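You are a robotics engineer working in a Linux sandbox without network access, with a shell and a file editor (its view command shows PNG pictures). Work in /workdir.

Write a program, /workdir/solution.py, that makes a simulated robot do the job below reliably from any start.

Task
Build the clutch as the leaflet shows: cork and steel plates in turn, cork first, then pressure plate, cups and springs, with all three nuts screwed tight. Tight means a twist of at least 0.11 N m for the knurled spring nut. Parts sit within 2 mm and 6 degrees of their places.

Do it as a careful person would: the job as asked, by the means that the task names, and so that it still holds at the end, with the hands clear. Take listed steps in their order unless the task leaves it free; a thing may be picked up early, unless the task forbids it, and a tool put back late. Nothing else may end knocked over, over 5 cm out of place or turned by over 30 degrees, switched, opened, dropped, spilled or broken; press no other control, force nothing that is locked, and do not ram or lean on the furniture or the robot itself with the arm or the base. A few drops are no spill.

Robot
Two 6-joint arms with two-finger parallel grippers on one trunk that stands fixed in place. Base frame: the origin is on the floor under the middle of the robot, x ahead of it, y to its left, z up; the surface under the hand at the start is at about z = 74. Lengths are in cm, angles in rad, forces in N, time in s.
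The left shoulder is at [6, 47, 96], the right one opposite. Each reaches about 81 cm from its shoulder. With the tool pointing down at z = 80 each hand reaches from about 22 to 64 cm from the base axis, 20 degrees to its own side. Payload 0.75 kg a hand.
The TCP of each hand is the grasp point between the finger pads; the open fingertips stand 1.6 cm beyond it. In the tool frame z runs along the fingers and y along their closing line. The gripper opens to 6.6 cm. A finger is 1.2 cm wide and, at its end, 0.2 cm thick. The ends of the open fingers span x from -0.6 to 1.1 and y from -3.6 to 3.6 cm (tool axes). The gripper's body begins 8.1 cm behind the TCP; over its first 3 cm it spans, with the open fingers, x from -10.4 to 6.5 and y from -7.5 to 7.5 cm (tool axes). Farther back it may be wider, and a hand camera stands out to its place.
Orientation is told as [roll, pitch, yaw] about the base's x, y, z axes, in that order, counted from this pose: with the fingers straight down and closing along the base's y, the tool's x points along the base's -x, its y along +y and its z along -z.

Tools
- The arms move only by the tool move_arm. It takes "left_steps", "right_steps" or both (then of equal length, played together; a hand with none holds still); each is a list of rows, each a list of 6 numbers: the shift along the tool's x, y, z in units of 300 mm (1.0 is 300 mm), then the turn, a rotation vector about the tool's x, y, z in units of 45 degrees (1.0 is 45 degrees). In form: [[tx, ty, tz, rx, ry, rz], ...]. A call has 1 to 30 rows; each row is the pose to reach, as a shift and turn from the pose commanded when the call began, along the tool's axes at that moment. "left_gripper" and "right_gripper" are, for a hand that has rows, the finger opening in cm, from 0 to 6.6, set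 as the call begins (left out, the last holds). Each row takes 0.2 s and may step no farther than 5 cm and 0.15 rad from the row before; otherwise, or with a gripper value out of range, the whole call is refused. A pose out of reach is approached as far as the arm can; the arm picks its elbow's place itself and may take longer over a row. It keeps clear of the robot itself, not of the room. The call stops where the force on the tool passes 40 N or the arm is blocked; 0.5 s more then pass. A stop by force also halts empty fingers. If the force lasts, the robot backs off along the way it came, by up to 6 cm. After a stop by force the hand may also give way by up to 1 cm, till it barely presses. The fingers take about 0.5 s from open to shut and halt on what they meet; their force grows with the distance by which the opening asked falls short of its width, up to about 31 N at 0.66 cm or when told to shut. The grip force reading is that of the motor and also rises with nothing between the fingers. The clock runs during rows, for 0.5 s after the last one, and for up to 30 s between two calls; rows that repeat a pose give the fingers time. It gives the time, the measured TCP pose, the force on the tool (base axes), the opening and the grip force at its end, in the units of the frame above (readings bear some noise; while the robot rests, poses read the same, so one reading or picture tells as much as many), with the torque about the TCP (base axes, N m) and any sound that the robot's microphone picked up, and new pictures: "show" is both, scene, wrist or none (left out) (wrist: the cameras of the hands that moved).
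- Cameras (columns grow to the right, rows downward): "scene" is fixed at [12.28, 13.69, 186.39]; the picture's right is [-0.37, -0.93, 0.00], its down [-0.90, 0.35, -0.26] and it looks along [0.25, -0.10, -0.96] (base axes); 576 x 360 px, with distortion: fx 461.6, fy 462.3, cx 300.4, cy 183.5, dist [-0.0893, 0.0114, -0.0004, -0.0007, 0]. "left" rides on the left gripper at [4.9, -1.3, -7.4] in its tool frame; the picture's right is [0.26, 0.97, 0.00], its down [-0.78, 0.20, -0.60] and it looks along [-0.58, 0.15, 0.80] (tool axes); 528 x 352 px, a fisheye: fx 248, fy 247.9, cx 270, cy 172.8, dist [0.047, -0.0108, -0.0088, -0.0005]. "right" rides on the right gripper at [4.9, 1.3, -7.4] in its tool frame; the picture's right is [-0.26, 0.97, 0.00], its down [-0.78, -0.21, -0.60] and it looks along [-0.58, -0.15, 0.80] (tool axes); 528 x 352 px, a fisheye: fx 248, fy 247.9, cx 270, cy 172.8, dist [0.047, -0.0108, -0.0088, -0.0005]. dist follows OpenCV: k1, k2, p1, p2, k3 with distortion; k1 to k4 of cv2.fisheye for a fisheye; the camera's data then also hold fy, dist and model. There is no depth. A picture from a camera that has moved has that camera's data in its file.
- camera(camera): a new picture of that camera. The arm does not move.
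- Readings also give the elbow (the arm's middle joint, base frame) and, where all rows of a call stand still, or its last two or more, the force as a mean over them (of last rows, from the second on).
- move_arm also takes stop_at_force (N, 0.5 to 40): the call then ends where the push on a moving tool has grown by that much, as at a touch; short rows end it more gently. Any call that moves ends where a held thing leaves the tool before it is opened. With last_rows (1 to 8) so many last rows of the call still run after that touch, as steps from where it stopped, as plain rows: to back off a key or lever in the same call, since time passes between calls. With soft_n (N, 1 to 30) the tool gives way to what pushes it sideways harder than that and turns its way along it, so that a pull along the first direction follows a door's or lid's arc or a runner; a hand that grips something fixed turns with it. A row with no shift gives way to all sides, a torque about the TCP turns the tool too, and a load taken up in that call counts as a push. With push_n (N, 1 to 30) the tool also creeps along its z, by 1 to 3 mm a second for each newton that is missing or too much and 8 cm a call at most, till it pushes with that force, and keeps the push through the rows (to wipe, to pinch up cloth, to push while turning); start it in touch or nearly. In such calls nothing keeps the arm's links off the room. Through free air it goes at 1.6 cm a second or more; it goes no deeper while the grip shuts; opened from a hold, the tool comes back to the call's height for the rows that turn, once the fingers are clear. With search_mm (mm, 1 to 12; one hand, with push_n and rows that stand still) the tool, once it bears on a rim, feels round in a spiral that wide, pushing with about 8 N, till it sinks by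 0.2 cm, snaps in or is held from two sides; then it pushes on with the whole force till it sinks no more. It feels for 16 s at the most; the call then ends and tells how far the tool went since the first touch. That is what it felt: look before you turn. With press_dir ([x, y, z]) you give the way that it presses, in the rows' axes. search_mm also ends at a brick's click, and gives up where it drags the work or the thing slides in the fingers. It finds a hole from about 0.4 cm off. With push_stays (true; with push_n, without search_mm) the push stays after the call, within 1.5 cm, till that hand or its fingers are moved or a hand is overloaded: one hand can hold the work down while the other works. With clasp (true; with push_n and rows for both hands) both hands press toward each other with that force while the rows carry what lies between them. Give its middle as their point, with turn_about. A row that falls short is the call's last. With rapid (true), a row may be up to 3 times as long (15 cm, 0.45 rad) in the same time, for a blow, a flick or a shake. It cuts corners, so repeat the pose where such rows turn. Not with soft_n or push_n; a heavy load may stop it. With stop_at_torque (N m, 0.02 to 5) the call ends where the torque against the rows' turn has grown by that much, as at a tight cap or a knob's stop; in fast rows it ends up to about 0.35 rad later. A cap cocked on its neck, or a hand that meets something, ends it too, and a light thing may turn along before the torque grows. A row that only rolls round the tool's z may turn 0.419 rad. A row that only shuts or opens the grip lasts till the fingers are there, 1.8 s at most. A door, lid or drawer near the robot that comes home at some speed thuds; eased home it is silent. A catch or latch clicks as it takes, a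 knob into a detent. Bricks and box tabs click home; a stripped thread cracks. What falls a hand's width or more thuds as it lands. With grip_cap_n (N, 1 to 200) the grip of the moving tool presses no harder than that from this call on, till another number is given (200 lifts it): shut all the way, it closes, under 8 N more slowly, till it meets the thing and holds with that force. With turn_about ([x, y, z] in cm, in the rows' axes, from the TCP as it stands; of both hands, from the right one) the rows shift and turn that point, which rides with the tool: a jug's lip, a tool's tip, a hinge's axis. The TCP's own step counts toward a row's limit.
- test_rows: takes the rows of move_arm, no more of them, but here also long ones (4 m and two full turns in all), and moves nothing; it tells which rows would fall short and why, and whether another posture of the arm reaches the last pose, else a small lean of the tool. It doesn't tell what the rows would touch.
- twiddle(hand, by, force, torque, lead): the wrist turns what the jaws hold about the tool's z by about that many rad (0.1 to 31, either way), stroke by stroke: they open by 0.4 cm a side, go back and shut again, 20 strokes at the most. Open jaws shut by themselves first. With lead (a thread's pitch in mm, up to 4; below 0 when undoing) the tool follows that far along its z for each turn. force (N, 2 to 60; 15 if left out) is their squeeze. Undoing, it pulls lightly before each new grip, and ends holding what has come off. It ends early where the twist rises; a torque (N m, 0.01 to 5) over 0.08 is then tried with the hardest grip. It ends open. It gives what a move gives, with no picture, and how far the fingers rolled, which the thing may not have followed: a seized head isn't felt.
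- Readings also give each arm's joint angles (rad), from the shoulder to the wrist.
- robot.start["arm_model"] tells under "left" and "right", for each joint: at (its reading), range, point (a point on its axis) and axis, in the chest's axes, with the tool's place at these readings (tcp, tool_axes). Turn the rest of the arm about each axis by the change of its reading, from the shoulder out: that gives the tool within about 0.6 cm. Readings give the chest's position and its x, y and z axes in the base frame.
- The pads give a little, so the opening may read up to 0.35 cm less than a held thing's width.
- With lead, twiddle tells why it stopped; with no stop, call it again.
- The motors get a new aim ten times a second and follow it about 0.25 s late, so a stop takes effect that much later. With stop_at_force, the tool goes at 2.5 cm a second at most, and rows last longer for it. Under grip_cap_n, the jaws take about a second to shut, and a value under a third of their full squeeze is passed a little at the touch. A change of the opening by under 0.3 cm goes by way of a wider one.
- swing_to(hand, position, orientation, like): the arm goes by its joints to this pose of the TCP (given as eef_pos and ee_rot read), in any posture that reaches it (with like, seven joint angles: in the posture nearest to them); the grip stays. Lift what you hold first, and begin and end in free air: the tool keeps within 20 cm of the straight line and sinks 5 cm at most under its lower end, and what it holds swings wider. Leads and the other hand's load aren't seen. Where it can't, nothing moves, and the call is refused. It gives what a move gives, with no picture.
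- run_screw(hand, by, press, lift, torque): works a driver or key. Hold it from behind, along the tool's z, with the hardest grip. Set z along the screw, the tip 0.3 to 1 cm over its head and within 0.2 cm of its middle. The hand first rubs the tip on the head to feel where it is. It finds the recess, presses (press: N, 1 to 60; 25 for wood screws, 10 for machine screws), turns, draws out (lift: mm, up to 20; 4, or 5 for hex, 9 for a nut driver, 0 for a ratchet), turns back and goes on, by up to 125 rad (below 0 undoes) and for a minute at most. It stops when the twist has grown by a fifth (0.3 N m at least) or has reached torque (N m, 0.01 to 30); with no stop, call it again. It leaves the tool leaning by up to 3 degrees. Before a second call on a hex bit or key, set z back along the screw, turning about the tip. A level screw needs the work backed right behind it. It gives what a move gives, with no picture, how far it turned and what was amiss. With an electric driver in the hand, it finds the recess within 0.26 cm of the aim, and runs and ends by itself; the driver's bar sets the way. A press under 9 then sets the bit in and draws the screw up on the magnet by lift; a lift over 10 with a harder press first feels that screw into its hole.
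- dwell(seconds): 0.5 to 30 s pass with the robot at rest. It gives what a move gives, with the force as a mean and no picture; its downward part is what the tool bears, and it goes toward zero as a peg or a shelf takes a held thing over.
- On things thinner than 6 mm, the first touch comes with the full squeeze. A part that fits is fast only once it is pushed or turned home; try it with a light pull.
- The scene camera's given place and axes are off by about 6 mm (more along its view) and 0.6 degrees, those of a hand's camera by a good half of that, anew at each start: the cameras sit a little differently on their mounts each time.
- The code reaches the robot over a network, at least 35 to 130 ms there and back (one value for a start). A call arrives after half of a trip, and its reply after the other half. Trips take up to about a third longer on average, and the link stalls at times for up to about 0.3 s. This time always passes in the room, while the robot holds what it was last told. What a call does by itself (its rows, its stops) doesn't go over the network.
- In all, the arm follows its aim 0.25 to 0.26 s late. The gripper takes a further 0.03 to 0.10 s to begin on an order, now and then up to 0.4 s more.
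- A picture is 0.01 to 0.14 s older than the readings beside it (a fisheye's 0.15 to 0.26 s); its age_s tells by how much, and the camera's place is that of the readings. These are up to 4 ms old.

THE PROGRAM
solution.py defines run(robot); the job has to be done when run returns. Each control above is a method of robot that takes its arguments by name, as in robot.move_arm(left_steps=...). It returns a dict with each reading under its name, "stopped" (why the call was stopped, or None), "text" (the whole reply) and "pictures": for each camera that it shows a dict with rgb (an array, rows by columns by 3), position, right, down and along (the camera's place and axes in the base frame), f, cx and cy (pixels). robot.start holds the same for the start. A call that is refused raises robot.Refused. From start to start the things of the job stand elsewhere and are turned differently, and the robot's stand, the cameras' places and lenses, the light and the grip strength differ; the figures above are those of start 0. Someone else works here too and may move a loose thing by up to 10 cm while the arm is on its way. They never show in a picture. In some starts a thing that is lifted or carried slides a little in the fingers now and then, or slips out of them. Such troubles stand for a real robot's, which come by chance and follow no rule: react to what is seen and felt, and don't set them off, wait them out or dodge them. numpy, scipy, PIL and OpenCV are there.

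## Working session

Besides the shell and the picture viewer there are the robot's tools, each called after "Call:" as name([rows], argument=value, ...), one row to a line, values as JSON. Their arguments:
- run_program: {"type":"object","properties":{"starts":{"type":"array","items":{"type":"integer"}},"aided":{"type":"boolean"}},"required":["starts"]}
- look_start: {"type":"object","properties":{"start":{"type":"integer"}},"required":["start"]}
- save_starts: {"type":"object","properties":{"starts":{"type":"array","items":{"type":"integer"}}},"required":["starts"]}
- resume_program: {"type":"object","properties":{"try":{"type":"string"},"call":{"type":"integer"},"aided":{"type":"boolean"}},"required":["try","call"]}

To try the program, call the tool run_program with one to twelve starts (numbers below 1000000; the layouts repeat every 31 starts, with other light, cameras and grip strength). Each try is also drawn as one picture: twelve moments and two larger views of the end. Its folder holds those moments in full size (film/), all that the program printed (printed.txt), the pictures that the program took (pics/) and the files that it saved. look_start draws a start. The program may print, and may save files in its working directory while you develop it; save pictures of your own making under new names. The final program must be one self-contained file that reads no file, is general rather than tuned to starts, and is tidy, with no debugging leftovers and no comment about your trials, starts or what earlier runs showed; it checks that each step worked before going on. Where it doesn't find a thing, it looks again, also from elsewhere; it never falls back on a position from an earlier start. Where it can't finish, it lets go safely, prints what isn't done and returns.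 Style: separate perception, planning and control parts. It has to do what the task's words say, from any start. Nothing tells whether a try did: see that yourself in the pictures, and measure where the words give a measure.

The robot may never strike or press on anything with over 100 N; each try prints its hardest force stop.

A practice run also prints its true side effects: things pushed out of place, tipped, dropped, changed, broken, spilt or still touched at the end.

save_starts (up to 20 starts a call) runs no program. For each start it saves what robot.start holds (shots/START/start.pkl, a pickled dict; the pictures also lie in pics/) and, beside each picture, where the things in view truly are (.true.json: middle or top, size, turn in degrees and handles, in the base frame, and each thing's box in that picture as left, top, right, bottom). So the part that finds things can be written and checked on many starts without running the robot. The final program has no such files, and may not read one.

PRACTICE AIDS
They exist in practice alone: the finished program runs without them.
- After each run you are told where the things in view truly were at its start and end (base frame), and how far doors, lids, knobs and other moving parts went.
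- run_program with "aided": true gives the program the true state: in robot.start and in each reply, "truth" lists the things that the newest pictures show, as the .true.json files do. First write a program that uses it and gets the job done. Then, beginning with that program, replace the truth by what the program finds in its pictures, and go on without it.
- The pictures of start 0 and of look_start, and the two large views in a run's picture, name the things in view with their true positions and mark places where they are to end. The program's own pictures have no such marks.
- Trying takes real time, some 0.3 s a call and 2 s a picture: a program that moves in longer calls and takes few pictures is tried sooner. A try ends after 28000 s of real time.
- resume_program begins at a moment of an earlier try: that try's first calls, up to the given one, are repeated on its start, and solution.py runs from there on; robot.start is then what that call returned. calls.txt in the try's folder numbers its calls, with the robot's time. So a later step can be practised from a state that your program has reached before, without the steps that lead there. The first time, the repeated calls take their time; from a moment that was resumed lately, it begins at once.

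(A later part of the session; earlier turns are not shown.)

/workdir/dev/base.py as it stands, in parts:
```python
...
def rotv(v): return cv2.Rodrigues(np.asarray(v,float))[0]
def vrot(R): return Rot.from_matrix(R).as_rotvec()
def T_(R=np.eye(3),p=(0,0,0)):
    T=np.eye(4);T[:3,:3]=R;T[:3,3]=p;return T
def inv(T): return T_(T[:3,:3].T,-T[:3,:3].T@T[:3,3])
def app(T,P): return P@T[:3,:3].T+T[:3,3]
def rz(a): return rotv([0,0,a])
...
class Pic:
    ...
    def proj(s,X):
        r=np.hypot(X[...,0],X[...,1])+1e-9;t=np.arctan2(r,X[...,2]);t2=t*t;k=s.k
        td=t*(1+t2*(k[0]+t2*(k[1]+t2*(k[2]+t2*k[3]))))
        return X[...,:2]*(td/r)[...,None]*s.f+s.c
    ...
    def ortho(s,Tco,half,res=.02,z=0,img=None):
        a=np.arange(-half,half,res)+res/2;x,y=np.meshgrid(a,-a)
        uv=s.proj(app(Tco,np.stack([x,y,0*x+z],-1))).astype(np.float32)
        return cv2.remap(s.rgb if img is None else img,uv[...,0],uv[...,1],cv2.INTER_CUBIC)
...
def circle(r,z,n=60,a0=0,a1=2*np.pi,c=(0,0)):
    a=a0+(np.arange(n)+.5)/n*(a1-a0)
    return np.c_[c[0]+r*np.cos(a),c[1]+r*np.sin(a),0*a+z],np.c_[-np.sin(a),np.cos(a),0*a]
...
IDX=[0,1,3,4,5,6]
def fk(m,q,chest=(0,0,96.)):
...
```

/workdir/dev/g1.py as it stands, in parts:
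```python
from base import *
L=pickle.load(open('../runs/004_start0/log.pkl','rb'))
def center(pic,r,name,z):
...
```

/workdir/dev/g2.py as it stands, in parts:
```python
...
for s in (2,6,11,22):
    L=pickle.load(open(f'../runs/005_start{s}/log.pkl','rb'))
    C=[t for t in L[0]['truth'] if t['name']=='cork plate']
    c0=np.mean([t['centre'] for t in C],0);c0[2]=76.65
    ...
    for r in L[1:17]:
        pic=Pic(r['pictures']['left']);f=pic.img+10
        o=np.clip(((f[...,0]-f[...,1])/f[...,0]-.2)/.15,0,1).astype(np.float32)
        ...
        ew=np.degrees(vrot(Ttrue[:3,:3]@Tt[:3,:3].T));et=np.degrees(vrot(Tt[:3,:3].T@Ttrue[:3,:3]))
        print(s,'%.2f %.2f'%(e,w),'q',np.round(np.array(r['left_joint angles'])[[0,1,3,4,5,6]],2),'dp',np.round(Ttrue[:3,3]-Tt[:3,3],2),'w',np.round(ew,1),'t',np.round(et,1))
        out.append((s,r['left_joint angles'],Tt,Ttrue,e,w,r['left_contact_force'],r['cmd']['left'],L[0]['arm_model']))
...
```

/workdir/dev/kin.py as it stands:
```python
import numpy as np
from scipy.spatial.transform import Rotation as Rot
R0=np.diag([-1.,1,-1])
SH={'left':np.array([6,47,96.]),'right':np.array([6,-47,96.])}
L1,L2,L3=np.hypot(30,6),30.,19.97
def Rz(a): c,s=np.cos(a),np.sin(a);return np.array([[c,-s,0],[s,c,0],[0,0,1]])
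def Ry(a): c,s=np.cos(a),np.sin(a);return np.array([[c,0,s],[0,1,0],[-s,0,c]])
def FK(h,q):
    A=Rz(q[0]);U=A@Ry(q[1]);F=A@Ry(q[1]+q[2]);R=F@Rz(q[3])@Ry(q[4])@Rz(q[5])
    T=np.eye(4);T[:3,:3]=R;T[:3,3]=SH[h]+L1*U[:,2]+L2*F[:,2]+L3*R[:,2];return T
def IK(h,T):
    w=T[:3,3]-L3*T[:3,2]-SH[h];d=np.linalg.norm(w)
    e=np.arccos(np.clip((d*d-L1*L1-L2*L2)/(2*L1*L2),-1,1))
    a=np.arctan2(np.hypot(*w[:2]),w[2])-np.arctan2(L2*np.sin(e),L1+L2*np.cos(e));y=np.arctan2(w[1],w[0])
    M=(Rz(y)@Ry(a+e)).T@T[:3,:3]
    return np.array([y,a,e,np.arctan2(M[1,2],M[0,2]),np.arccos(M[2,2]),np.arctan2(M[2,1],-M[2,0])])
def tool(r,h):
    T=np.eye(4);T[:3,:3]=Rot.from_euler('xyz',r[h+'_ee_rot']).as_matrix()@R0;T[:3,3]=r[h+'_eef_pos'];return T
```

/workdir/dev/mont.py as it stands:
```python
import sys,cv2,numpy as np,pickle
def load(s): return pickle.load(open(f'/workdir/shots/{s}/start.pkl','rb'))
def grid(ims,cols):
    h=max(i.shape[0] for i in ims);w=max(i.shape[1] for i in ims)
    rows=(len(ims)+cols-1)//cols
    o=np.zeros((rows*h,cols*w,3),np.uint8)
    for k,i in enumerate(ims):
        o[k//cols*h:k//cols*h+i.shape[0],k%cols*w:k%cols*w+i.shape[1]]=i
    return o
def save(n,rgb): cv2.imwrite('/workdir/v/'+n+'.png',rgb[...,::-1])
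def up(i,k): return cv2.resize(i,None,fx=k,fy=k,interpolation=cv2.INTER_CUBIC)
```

```bash
cd /workdir/dev; cat > f1.py <<'E'
from kin import *
import pickle,cv2
np.set_printoptions(suppress=True,linewidth=200,precision=1)
im=np.full((6*170,1600,3),255,np.uint8)
for si,(s,h) in enumerate(((2,'left'),(6,'right'))):
  L=pickle.load(open(f'../runs/006_start{s}/log.pkl','rb'))
  C=np.array([l[3][h] for l in L]);Q=np.array([IK(h,tool(l[4],h)) for l in L])
  for j in range(6):
    for part in range(2):
        c=C[part*64:part*64+64,j];q=Q[part*64:part*64+64,j];m=c[0]
        x0=si*800+part*400
        for v,col in ((c,(0,0,0)),(q,(0,0,255))):
            pts=np.c_[x0+np.arange(64)*6+5,j*170+85-(v-m)*2000].astype(np.int32)
            cv2.polylines(im,[pts],False,col,1,cv2.LINE_AA)
  if si==0:
    for k in range(0,50): print(L[k][0],L[k][1],L[k][2],(C[k]-C[max(k-1,0)])*1e3,(Q[k]-Q[max(k-1,0)])*1e3,(C[k]-Q[k])*1e3)
cv2.imwrite('../v/a.png',im)
E
python3 f1.py
```

```text
big 8 0 [0. 0. 0. 0. 0. 0.] [0. 0. 0. 0. 0. 0.] [  4.5  -3.6 -22.2  -4.5  -3.7   9.7]
still 1 0 [0. 0. 0. 0. 0. 0.] [ 0.7  0.  -0.1 -1.8 -1.   1.3] [  3.8  -3.6 -22.1  -2.7  -2.7   8.4]
still 1 0 [0. 0. 0. 0. 0. 0.] [ 0.2  0.6 -1.   0.   0.4  0.2] [  3.6  -4.2 -21.1  -2.8  -3.1   8.2]
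still 1 0 [0. 0. 0. 0. 0. 0.] [-0.1  1.  -0.  -0.  -1.  -0.1] [  3.6  -5.2 -21.1  -2.8  -2.1   8.3]
ramp 1 0 [3. 3. 3. 3. 3. 3.] [ 2.9  0.9 -0.9  1.9 -4.8  4.2] [  3.8  -3.2 -17.2  -1.7   5.7   7.1]
ramp 1 0 [3. 3. 3. 3. 3. 3.] [ 4.6  5.9  1.3 -0.8  3.9  4. ] [  2.2  -6.1 -15.5   2.1   4.8   6.1]
ramp 1 0 [3. 3. 3. 3. 3. 3.] [-0.2  6.3 -1.3  5.7  9.6  4.4] [  5.3  -9.4 -11.2  -0.7  -1.9   4.7]
ramp 1 0 [3. 3. 3. 3. 3. 3.] [ 6.   1.5 -0.7 -0.   3.6  5.1] [ 2.3 -7.9 -7.5  2.4 -2.4  2.6]
ramp 1 0 [3. 3. 3. 3. 3. 3.] [1.5 4.6 0.9 3.9 2.3 1.5] [ 3.8 -9.5 -5.4  1.5 -1.8  4. ]
ramp 1 0 [3. 3. 3. 3. 3. 3.] [ 1.4 -0.2  1.5  5.7 -0.6  0.7] [ 5.4 -6.3 -3.9 -1.2  1.8  6.4]
ramp 1 0 [3. 3. 3. 3. 3. 3.] [ 5.4  1.2  5.8 -1.7  2.2  4.2] [ 3.  -4.5 -6.8  3.5  2.6  5.2]
ramp 1 0 [3. 3. 3. 3. 3. 3.] [ 0.6  4.1  1.9  5.2  1.5 -0.8] [ 5.4 -5.6 -5.7  1.3  4.1  9. ]
ramp 1 0 [-3. -3. -3. -3. -3. -3.] [ 0.  -0.4  1.6  0.3  0.3 -1. ] [  2.4  -8.1 -10.2  -2.1   0.8   7. ]
ramp 1 0 [-3. -3. -3. -3. -3. -3.] [ 0.9  1.3 -0.4 -2.7 -0.1  2.7] [ -1.5 -12.4 -12.8  -2.4  -2.    1.3]
ramp 1 0 [-3. -3. -3. -3. -3. -3.] [-0.6  0.9 -1.  -2.1 -6.7 -2.3] [ -3.8 -16.3 -14.8  -3.2   1.7   0.6]
ramp 1 0 [-3. -3. -3. -3. -3. -3.] [ 0.1  0.  -0.8 -2.8  1.5  1. ] [ -6.9 -19.4 -17.   -3.4  -2.7  -3.4]
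ramp 1 0 [-3. -3. -3. -3. -3. -3.] [-3.   0.2 -2.3 -5.5 -8.9  0.3] [ -6.9 -22.5 -17.7  -0.9   3.1  -6.7]
ramp 1 0 [-3. -3. -3. -3. -3. -3.] [-2.5 -0.6 -1.  -2.7 -4.3 -2.9] [ -7.4 -24.9 -19.7  -1.2   4.5  -6.8]
ramp 1 0 [-3. -3. -3. -3. -3. -3.] [-3.4  0.4 -1.  -4.7  0.4  1. ] [ -6.9 -28.3 -21.7   0.5   1.1 -10.9]
ramp 1 0 [-3. -3. -3. -3. -3. -3.] [ -5.6   0.4  -6.6   0.9   1.4 -14. ] [ -4.4 -31.7 -18.2  -3.5  -3.3   0.1]
ramp 1 0 [-3. -3. -3. -3. -3. -3.] [-3.2 -1.7 -3.1 -5.2 -8.5 -0.9] [ -4.1 -33.  -18.   -1.3   2.2  -2. ]
ramp 1 0 [-3. -3. -3. -3. -3. -3.] [-3.7 -1.7 -1.1 -0.1 -3.  -2.7] [ -3.5 -34.3 -19.9  -4.2   2.2  -2.3]
ramp 1 0 [-3. -3. -3. -3. -3. -3.] [-1.1 -3.9 -3.4 -5.5 -1.7 -1.5] [ -5.4 -33.4 -19.6  -1.7   1.   -3.8]
ramp 1 0 [-3. -3. -3. -3. -3. -3.] [-5.4 -1.2 -8.3 -0.2  0.  -3.4] [ -3.  -35.2 -14.3  -4.5  -2.1  -3.3]
ramp 1 0 [-3. -3. -3. -3. -3. -3.] [-1.5 -6.   0.5 -4.4 -8.8 -0.2] [ -4.4 -32.2 -17.8  -3.1   3.7  -6.2]
ramp 1 0 [-3. -3. -3. -3. -3. -3.] [-2.7 -4.9 -4.4 -4.2 -7.2  0.7] [ -4.7 -30.3 -16.4  -1.8   7.9  -9.9]
ramp 1 0 [3. 3. 3. 3. 3. 3.] [-0.1 -2.5  3.8  1.8  5.5 -5.8] [ -1.6 -24.8 -17.2  -0.7   5.4  -1.1]
ramp 1 0 [3. 3. 3. 3. 3. 3.] [-0.1  0.8 -1.8  1.8  2.   0.3] [  1.5 -22.6 -12.4   0.5   6.4   1.6]
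ramp 1 0 [3. 3. 3. 3. 3. 3.] [ 0.4  1.1 -2.   3.   9.6 -0.6] [  4.1 -20.8  -7.4   0.6  -0.3   5.2]
ramp 1 0 [3. 3. 3. 3. 3. 3.] [ 3.  -0.9  1.9  4.1  0.3  0.7] [  4.1 -16.9  -6.3  -0.6   2.5   7.4]
ramp 1 0 [3. 3. 3. 3. 3. 3.] [ 4.1 -0.3  1.3 -0.2  1.3  4.2] [  3.  -13.5  -4.6   2.6   4.2   6.3]
ramp 1 0 [3. 3. 3. 3. 3. 3.] [2.9 0.7 2.7 3.7 4.5 8.8] [  3.1 -11.2  -4.2   1.9   2.6   0.5]
ramp 1 0 [3. 3. 3. 3. 3. 3.] [ 0.8 -0.1  1.2  5.   0.6 -1.7] [ 5.3 -8.2 -2.4 -0.1  5.   5.2]
ramp 1 0 [3. 3. 3. 3. 3. 3.] [ 5.   1.2  5.9 -0.6  1.9  4.2] [ 3.3 -6.3 -5.3  3.5  6.2  4. ]
rand 1 2 [ -4.1  -8.    3.6  -4.4 -14.   -0.6] [-0.3  0.4  0.9  0.1 -9.4 -0.4] [ -0.5 -14.7  -2.6  -1.    1.5   3.8]
rand 3 0 [-36.8  -1.3 -28.3 -12.6  -0.1 -10.2] [-33.3   0.1 -14.6 -10.9   2.5  -4. ] [ -3.9 -16.1 -16.3  -2.7  -1.1  -2.3]
rand 1 0 [48.4  4.7  7.5 -2.8  1.3  8. ] [43.2  0.3  5.1 -3.5 -9.7  2.4] [  1.3 -11.7 -13.9  -2.1   9.9   3.3]
rand 3 2 [-23.4  -3.4  22.9  36.2 -12.   19.4] [-19.2  -0.1  14.4  33.9  -3.8  15.9] [ -2.9 -14.9  -5.4   0.2   1.7   6.8]
rand 1 0 [ 36.8  21.7  -6.4 -40.5  18.8 -12.9] [ 31.9  14.7   1.  -35.9  19.2  -0.3] [  2.1  -7.9 -12.8  -4.4   1.3  -5.7]
rand 3 0 [-33.6 -37.3  20.7  10.7   5.  -13.7] [-26.7 -12.4  12.    4.9   3.3 -12.2] [ -4.7 -32.8  -4.1   1.3   3.   -7.2]
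rand 1 2 [ 21.6   8.3   1.2 -12.4 -14.9  17.9] [ 15.7   0.2   5.4  -9.  -14.2   9.5] [  1.2 -24.8  -8.3  -2.    2.4   1.2]
rand 3 0 [-34.2  18.7 -18.6  39.2  -1.4  11.3] [-29.8   3.7  -9.   37.2   1.    5.2] [ -3.2  -9.8 -17.9   0.   -0.    7.3]
rand 1 0 [ 21.6 -18.2 -28.8 -40.4  18.9 -10.5] [ 14.7   0.2 -31.2 -36.8  21.5   1.9] [  3.7 -28.1 -15.5  -3.6  -2.7  -5.1]
rand 3 2 [-36.2  14.6  11.4  22.7  -8.7 -11.8] [-26.6  -0.   -2.7  17.2 -12.  -12.7] [ -5.9 -13.6  -1.4   1.9   0.6  -4.2]
rand 1 0 [ 45.6   6.9   9.9 -23.   -0.9 -14.6] [ 39.3   2.4   8.4 -16.8   1.8 -13.5] [ 0.3 -9.1  0.  -4.3 -2.1 -5.3]
rand 3 0 [-6.4  7.2 -1.3 37.  23.1 28.8] [ 0.8  8.3  0.6 29.8 23.6 22.4] [ -6.9 -10.2  -1.9   2.9  -2.6   1.1]
rand 1 2 [ -0.6 -25.2 -28.3 -17.3 -33.1  -1.1] [ -2.7  -0.1 -21.   -9.  -26.4  -0.8] [ -4.8 -35.3  -9.2  -5.4  -9.2   0.8]
rand 3 0 [ -0.3   3.8  10.7 -34.3  19.8 -20.7] [ -0.1   0.4  -0.2 -36.3  16.5 -13.5] [ -5.  -32.    1.8  -3.5  -6.   -6.3]
rand 1 0 [20.2 15.4 33.8 36.7  6.1 10. ] [11.8 -0.7 41.6 32.2 -0.5 -0.6] [  3.4 -16.   -6.    1.    0.5   4.3]
rand 3 2 [-27.8 -29.4  -6.8  -3.7 -20.3   2.2] [-21.  -14.2   3.    2.  -19.2   2.7] [ -3.3 -31.2 -15.9  -4.7  -0.6   3.8]
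```

View /workdir/v/a.png

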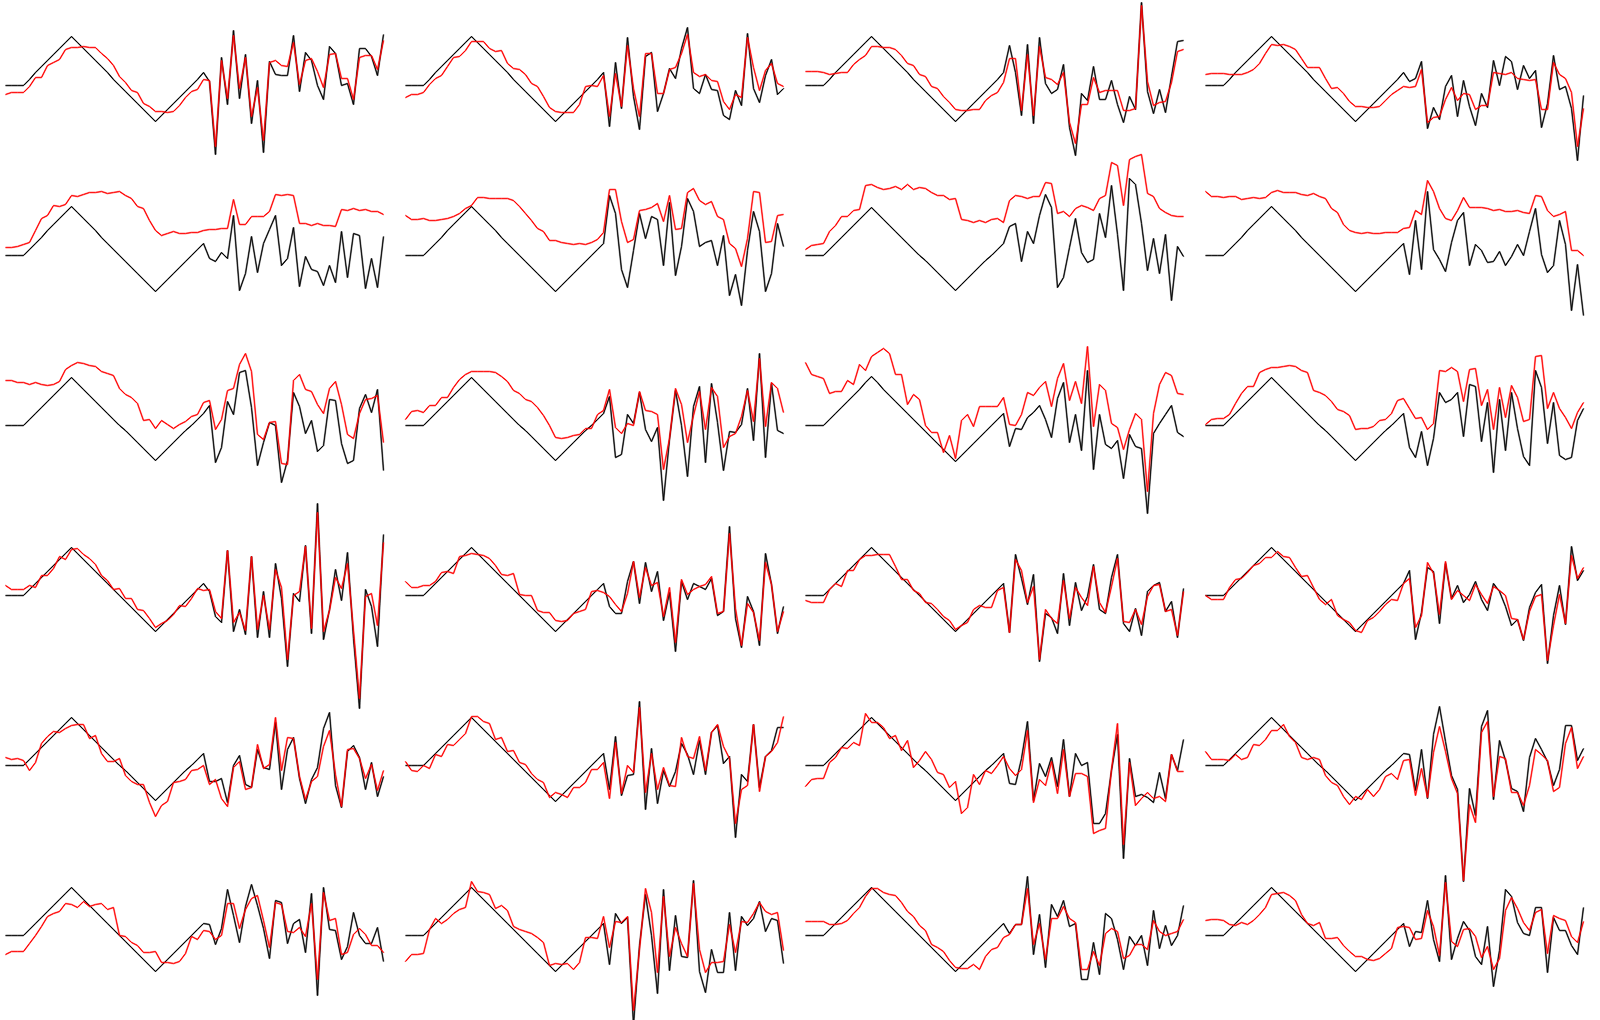

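```bash
cd /workdir/dev; cat > g4.py <<'E'
from base import *
from scipy.optimize import least_squares
np.set_printoptions(suppress=True,linewidth=200,precision=2)
K=pickle.load(open('kin.pkl','rb'))
views={}
for s in (2,6,11,22):
    D=[k for k in K if k[0]==s];m=D[0][8]['left']
    def true(x,q,T):
        q=np.array(q)[IDX]
        return fk(m,q+np.radians(x[:6]))[0]@inv(fk(m,q)[0])@T@T_(rotv(np.radians(x[6:9])),x[9:12])
    def res(x):
        o=[]
        for d in D:
            P=true(x,d[1],d[2]);o+=[*(P[:3,3]-d[3][:3,3])/.03,*np.degrees(vrot(P[:3,:3]@d[3][:3,:3].T))/.15]
        return np.r_[o,x[:6]/4,x[6:9]/.4,x[9:12]/.3]
    x=least_squares(res,np.zeros(12),loss='soft_l1').x
    L=pickle.load(open(f'../runs/005_start{s}/log.pkl','rb'))
    B=[t for t in L[0]['truth'] if t['name']=='clutch basket'][0]
    TB=T_(rz(np.radians(B['yaw'])),[*B['centre'][:2],74])
    V=[]
    for r in L[18:]:
        pic=Pic(r['pictures']['left']);Tt=tool(r,'left')
        Tc=true(x,r['left_joint angles'],Tt)@inv(Tt)@pic.T
        V.append((r['pictures']['left'],inv(Tc)@TB))
    views[s]=V
pickle.dump(views,open('bviews.pkl','wb'))
ims=[]
for z in (1.5,2.6,3.4,5.5,6.5,8.6):
    o=np.median([Pic(p).ortho(T,8,.033,z) for p,T in views[6]],0).astype(np.uint8).copy()
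    cv2.putText(o,str(z),(5,20),0,.7,(255,0,0),2);ims.append(o)
for s in (2,11,22):
    ims.append(np.median([Pic(p).ortho(T,8,.033,5.8) for p,T in views[s]],0).astype(np.uint8))
save('a',grid(ims,3))
E
python3 g4.py
```

```text
(no output)
```

View /workdir/v/a.png

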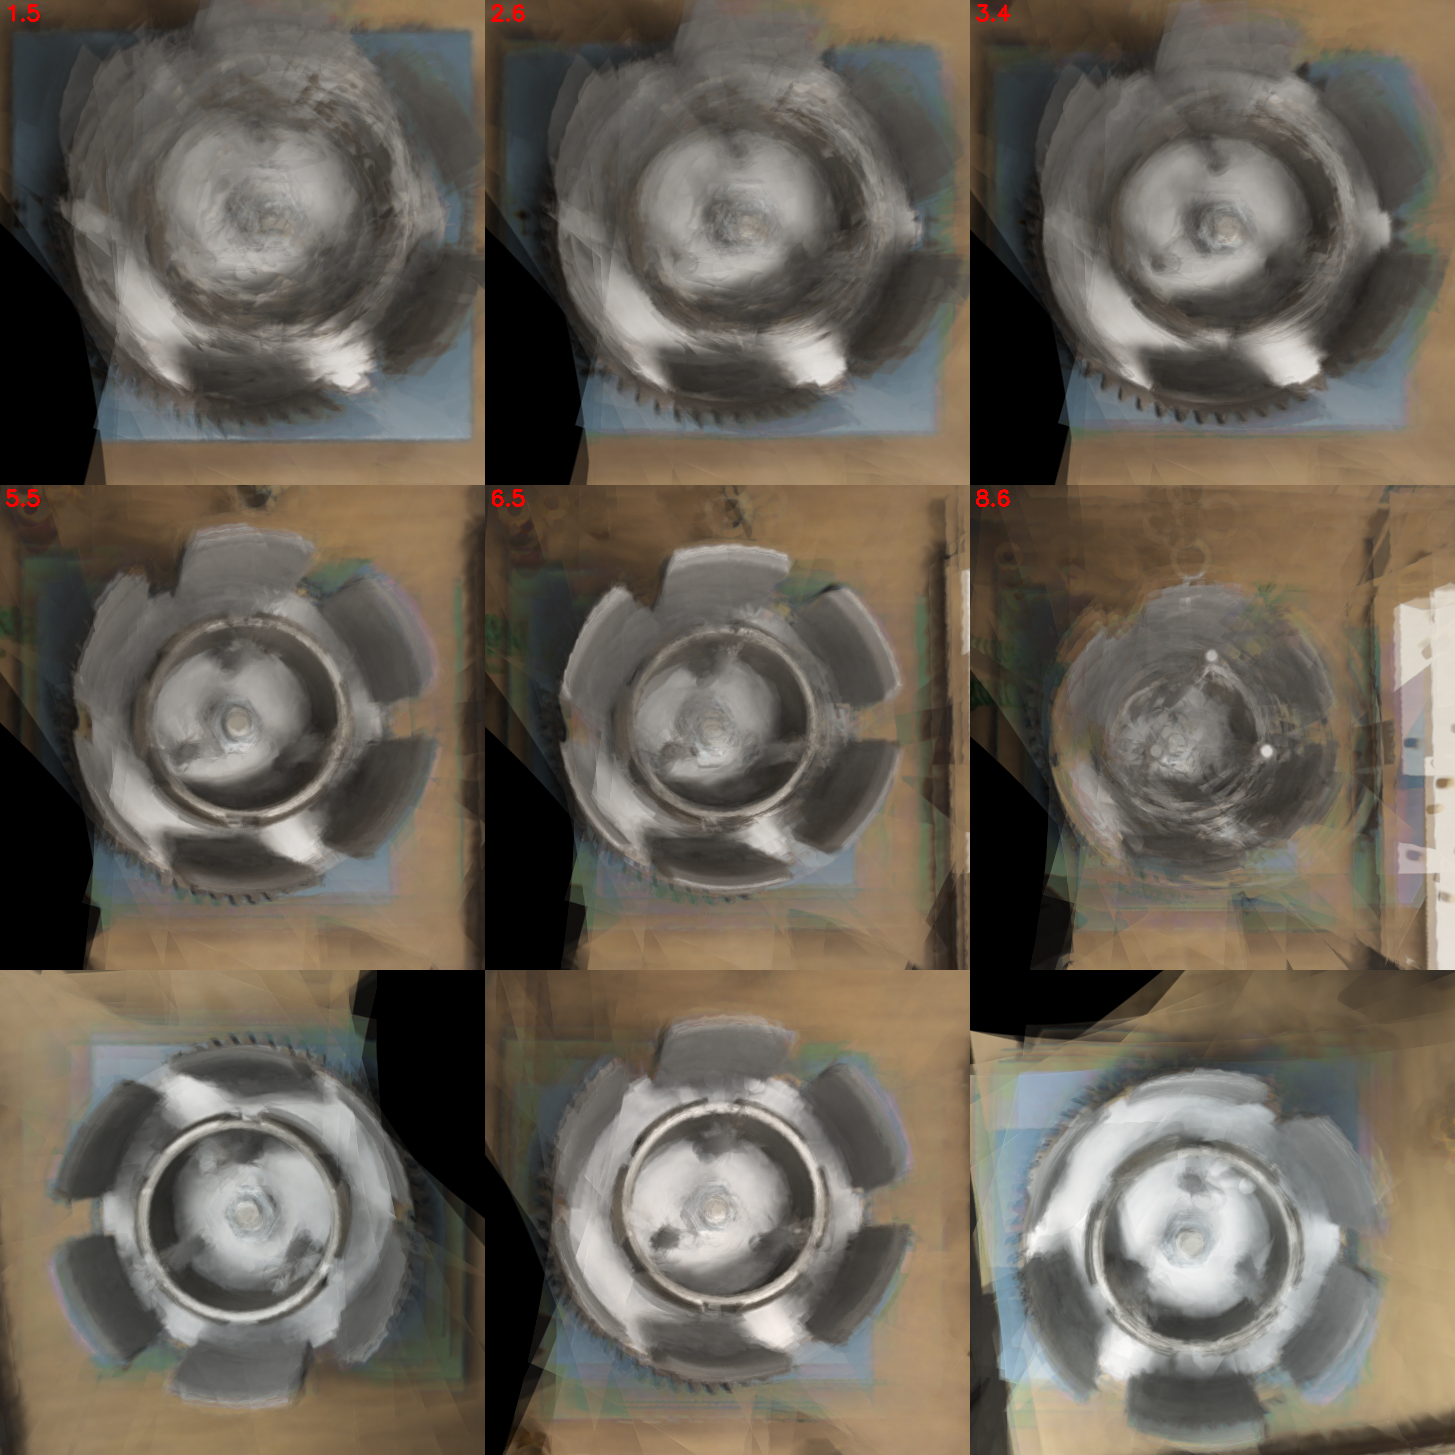

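```bash
cd /workdir/dev; cat > g5.py <<'E'
from base import *
L=pickle.load(open('../runs/004_start0/log.pkl','rb'))
ims=[]
for i in (20,21,22,24):
    r=L[i];print(r['left_finger_gap'])
    im=r['pictures']['left']['rgb'];im=(255*(im/255.)**.55).astype(np.uint8)
    im=up(im[90:352,60:480],2).copy()
    for x in range(80,480,40): cv2.putText(im,str(x),((x-60)*2-12,12),0,.4,(255,0,0),1);cv2.line(im,((x-60)*2,14),((x-60)*2,22),(255,0,0))
    for y in range(120,352,40): cv2.putText(im,str(y),(0,(y-90)*2+4),0,.4,(255,0,0),1)
    for x in range(80,480,40):
        for y in range(120,352,40): cv2.circle(im,((x-60)*2,(y-90)*2),1,(255,0,0),-1)
    ims.append(im)
save('a',grid(ims,2))
s=load(4)['pictures']['scene']['rgb'];t=load(9)['pictures']['scene']['rgb'];u=load(8)['pictures']['scene']['rgb']
g=lambda im:(255*(im/255.)**.55).astype(np.uint8)
save('b',grid([up(g(s[0:170,220:400]),3),up(g(t[0:170,170:400]),3),up(g(u[10:180,160:330]),3)],3))
E
python3 g5.py
```

```text
6.62
3.99
2.0
0.03
```

View /workdir/v/a.png

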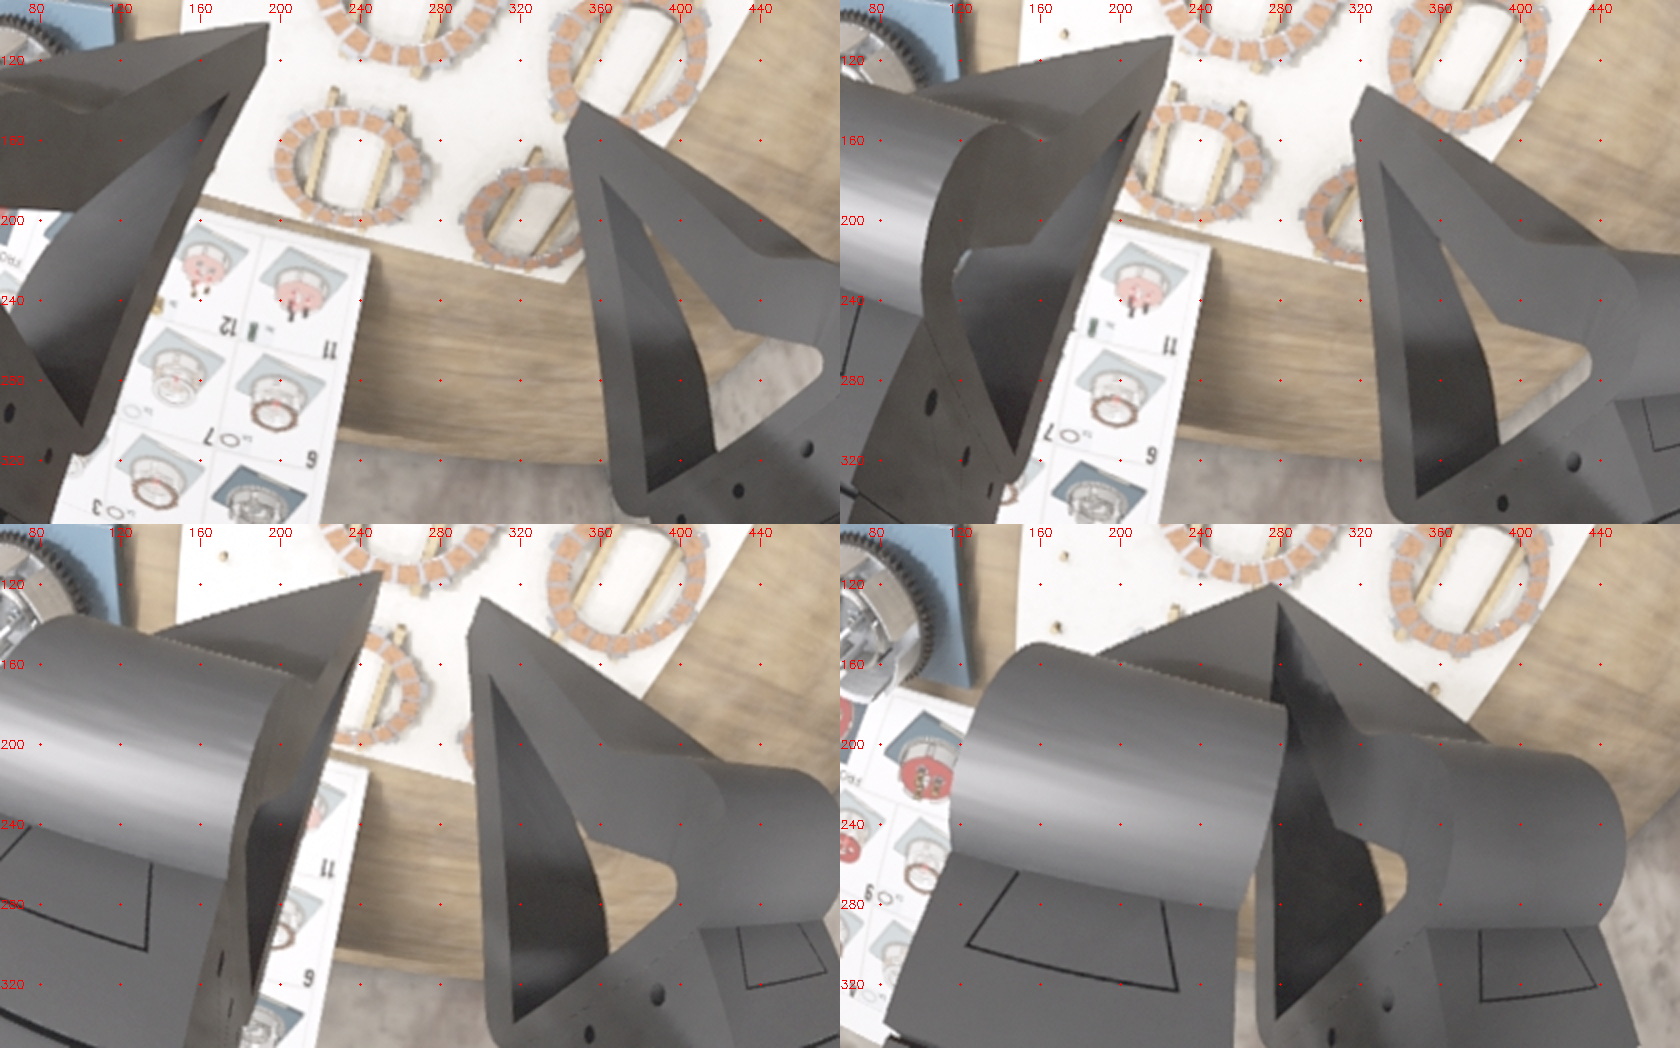

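View /workdir/v/b.png

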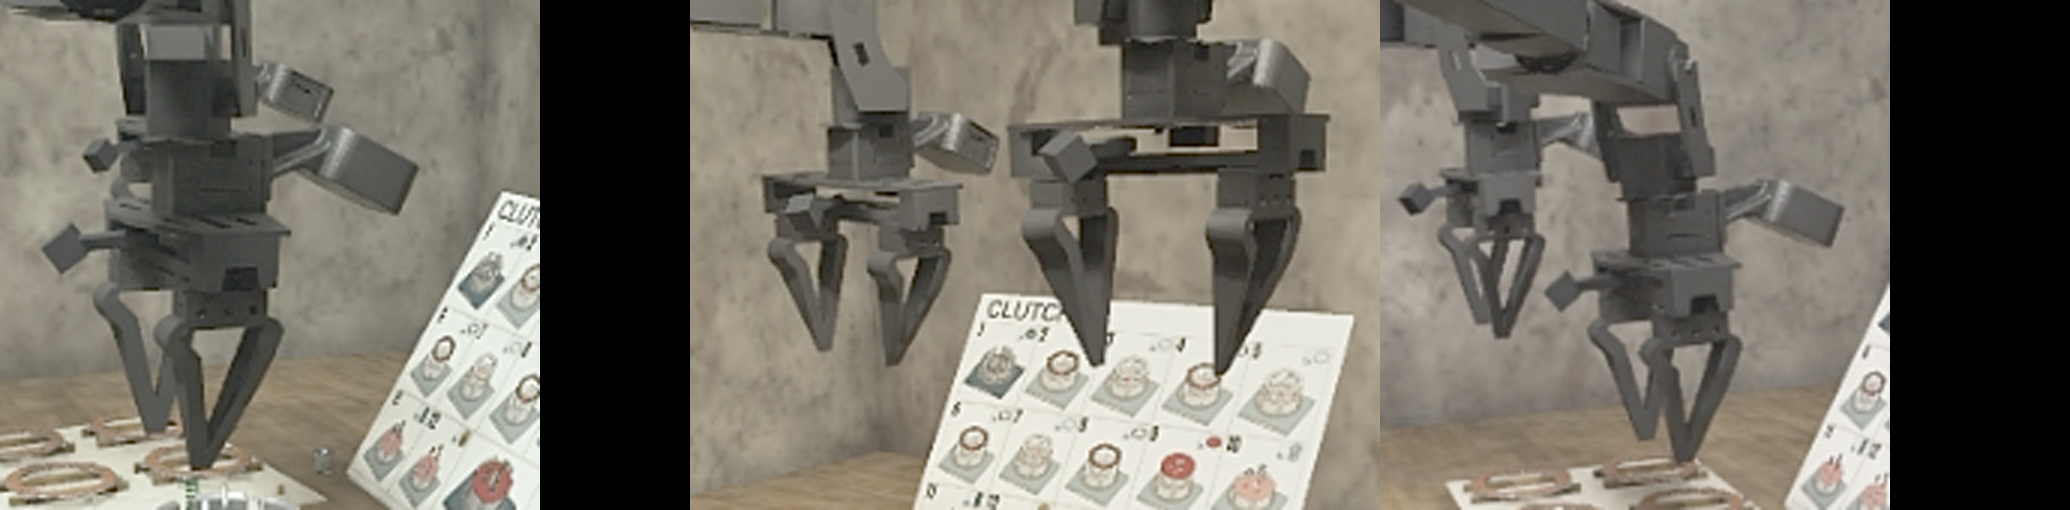

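```bash
cd /workdir/dev; cat > g6.py <<'E'
from base import *
from scipy.optimize import least_squares
np.set_printoptions(suppress=True,linewidth=200,precision=2)
L=pickle.load(open('../runs/004_start0/log.pkl','rb'))
r=L[20];pic=Pic(r['pictures']['left']);H=inv(pic.T)@tool(r,'left');print(inv(H))
G=[6.62,3.99,2.0,.03];O=[(0,0),(840,0),(0,524),(840,524)]
pts={'+A':[(580,101),(1367,86),(482,597),None],'+B':[(565,135),(1351,121),(467,634),None],'+apex':[(600,177),(1380,160),(490,675),None],
'+holefar':[(648,491),(1417,497),(513,1022),(1277,1018)],'+farcorner':[(614,505),(1387,505),(488,1025),(1257,1020)],
'+kink':[(755,255),(1529,242),(612,750),(1358,732)],'+holekink':[(735,329),(1500,321),(590,840),(1335,828)],
'+screw':[(738,491),(1502,503),(589,1034),(1331,1037)],'+screw2':[(807,449),(1574,461),(657,994),(1387,1000)],
'-A':[(269,23),(1172,36),(381,571),None],'-B':[(266,65),(1168,72),(374,612),None],'-apex':[(228,93),(1140,111),None,None],'-holefar':[(82,427),(1015,455),(254,995),None],
'-kink':[(95,112),(1050,140),(308,685),None]}
for n,P in pts.items():
    s=1 if n[0]=='+' else -1
    def res(x): return np.concatenate([pic.proj(app(H,x+[0,s*g/2,0]))-((np.array(p)-o+.5)/2-.5+[60,90]) for p,g,o in zip(P,G,O) if p])
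    f=least_squares(res,[0,0,0.]);print(n,f.x,np.abs(f.fun).max())
# hand outline in the scene views
ims=[]
for st,(a,b,c,d) in ((4,(0,170,220,400)),(9,(0,170,170,400)),(8,(10,180,160,330))):
    S=load(st);p=S['pictures']['scene'];im=up((255*(p['rgb']/255.)**.55).astype(np.uint8),3).copy()
    Rc=np.c_[p['right'],p['down'],p['along']];Kc=np.array([[p['f'],0,p['cx']],[0,p['fy'],p['cy']],[0,0,1]])
    for h in('left','right'):
        T=tool(S,h)
        for lo,hi in (((-2.6,-7.5,-11.5),(2.8,7.5,-8.1)),((-10.4,-2.2,-16),(-5.5,2.2,-10.8)),((3.8,.3 if h=='right' else -2.3,-9.5),(6.5,2.3 if h=='right' else -.3,-6.8)),((-2.8,-5.5,-8.1),(2.8,5.5,-4)),((-.6,-3.6,1.5),(.6,3.6,1.6))):
            V=np.array([[x,y,z] for x in(lo[0],hi[0]) for y in (lo[1],hi[1]) for z in (lo[2],hi[2])])
            u=cv2.projectPoints((app(T,V)-p['position'])@Rc,np.zeros(3),np.zeros(3),Kc,p['dist'])[0][:,0]*3
            for i in range(8):
                for k in(1,2,4):
                    if not i&k: cv2.line(im,tuple(u[i].astype(int)),tuple(u[i|k].astype(int)),(0,255,0),1)
    ims.append(im[a*3:b*3,c*3:d*3])
save('b',grid(ims,3))
E
python3 g6.py
```

```text
[[ 0.26 -0.78 -0.58  4.99]
 [ 0.97  0.2   0.15 -1.28]
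 [-0.   -0.6   0.8  -7.42]
 [ 0.    0.    0.    1.  ]]
+A [0.94 0.12 1.88] 0.490212603194351
+B [0.16 0.01 1.61] 0.20752277441690126
+apex [ 0.38  0.23 -0.09] 0.885029408635404
+holefar [-1.32  0.61 -5.54] 1.2374980582247304
+farcorner [-2.18  0.58 -5.38] 2.90533664273471
+kink [ 2.25  0.4  -3.96] 2.9286020308942966
+holekink [ 1.42  0.43 -4.45] 2.4491575844470503
+screw [ 0.39  0.62 -6.21] 2.2325590478289996
+screw2 [ 1.58  0.6  -6.23] 2.177917007311464
-A [ 1.01 -0.05  1.83] 0.16513995524769598
-B [0.14 0.   1.77] 1.9329904269653468
-apex [ 0.38 -0.21 -0.12] 0.7079240947992673
-holefar [-1.47 -0.71 -5.49] 0.596726790648745
-kink [ 2.02 -0.63 -3.58] 0.9544959694889599
```

View /workdir/v/b.png

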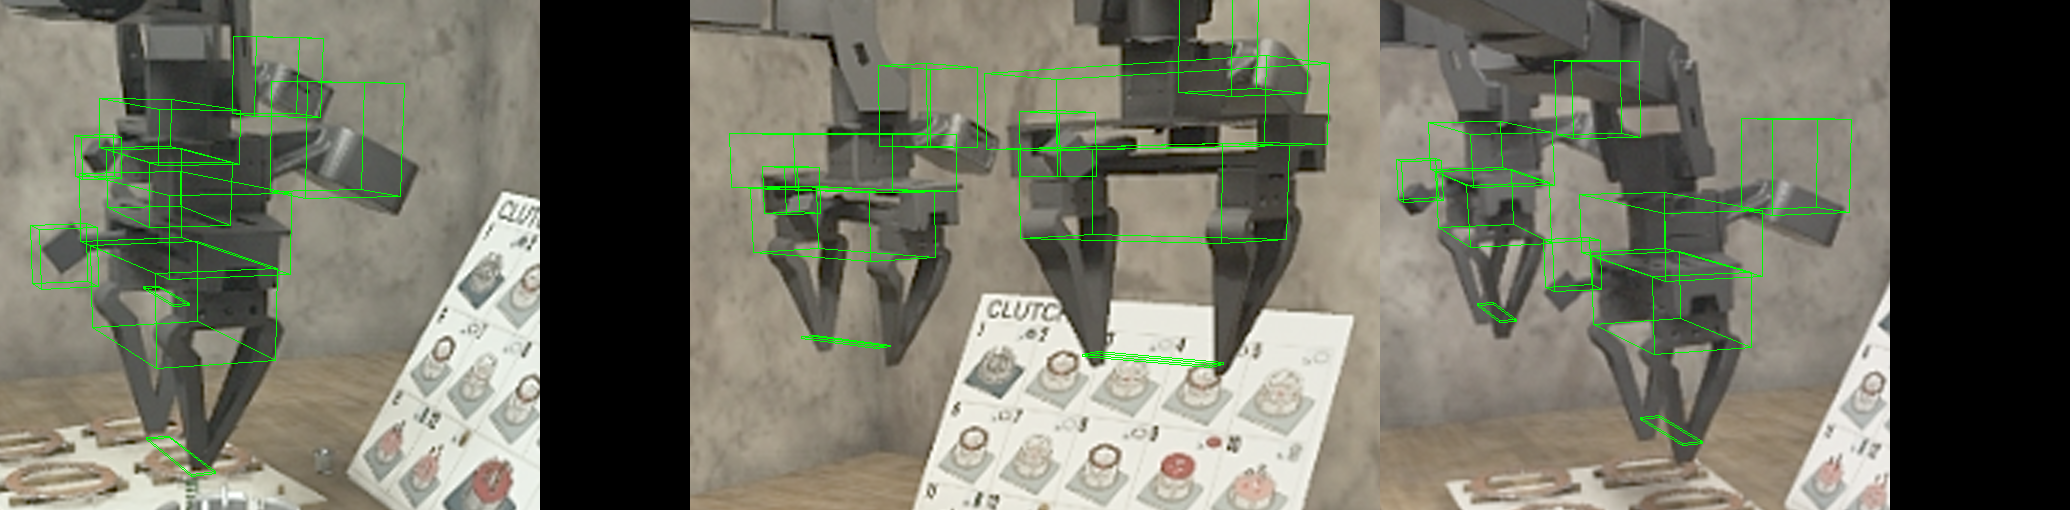

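```bash
cd /workdir/dev
cat > g7.py <<'E'
from base import *
from scipy.optimize import least_squares
K=pickle.load(open('kin.pkl','rb'))
ims=[]
for s in (2,6):
    L=pickle.load(open(f'../runs/005_start{s}/log.pkl','rb'))
    C=np.array([t['centre'] for t in L[0]['truth'] if t['name']=='cork plate'])
    d=C[1]-C[0]+C[3]-C[2];TT=T_(rz(np.arctan2(d[1],d[0])),[*C.mean(0)[:2],74])
    D=[k for k in K if k[0]==s]
    for z in ((1.4,2.3) if s==6 else (1.4,)):
        o=[]
        for r,k in zip(L[1:17],D):
            pic=Pic(r['pictures']['left']);Tc=k[3]@inv(k[2])@pic.T
            a=pic.ortho(inv(Tc)@TT,22,.06,z).astype(np.float32);a[a.max(2)<75]=np.nan;o.append(a)
        o=np.nan_to_num(np.nanmedian(o,0)).astype(np.uint8).copy()
        for v in range(-20,21,5):
            c=int((v+22)/.06);cv2.line(o,(c,0),(c,8),(255,0,0));cv2.putText(o,str(v),(c,20),0,.4,(255,0,0));cv2.line(o,(0,c),(8,c),(255,0,0));cv2.putText(o,str(-v),(10,c),0,.4,(255,0,0))
        ims.append(o)
save('a',grid(ims[1:],2))
E
python3 g7.py 2>/dev/null
```

```text
(no output)
```

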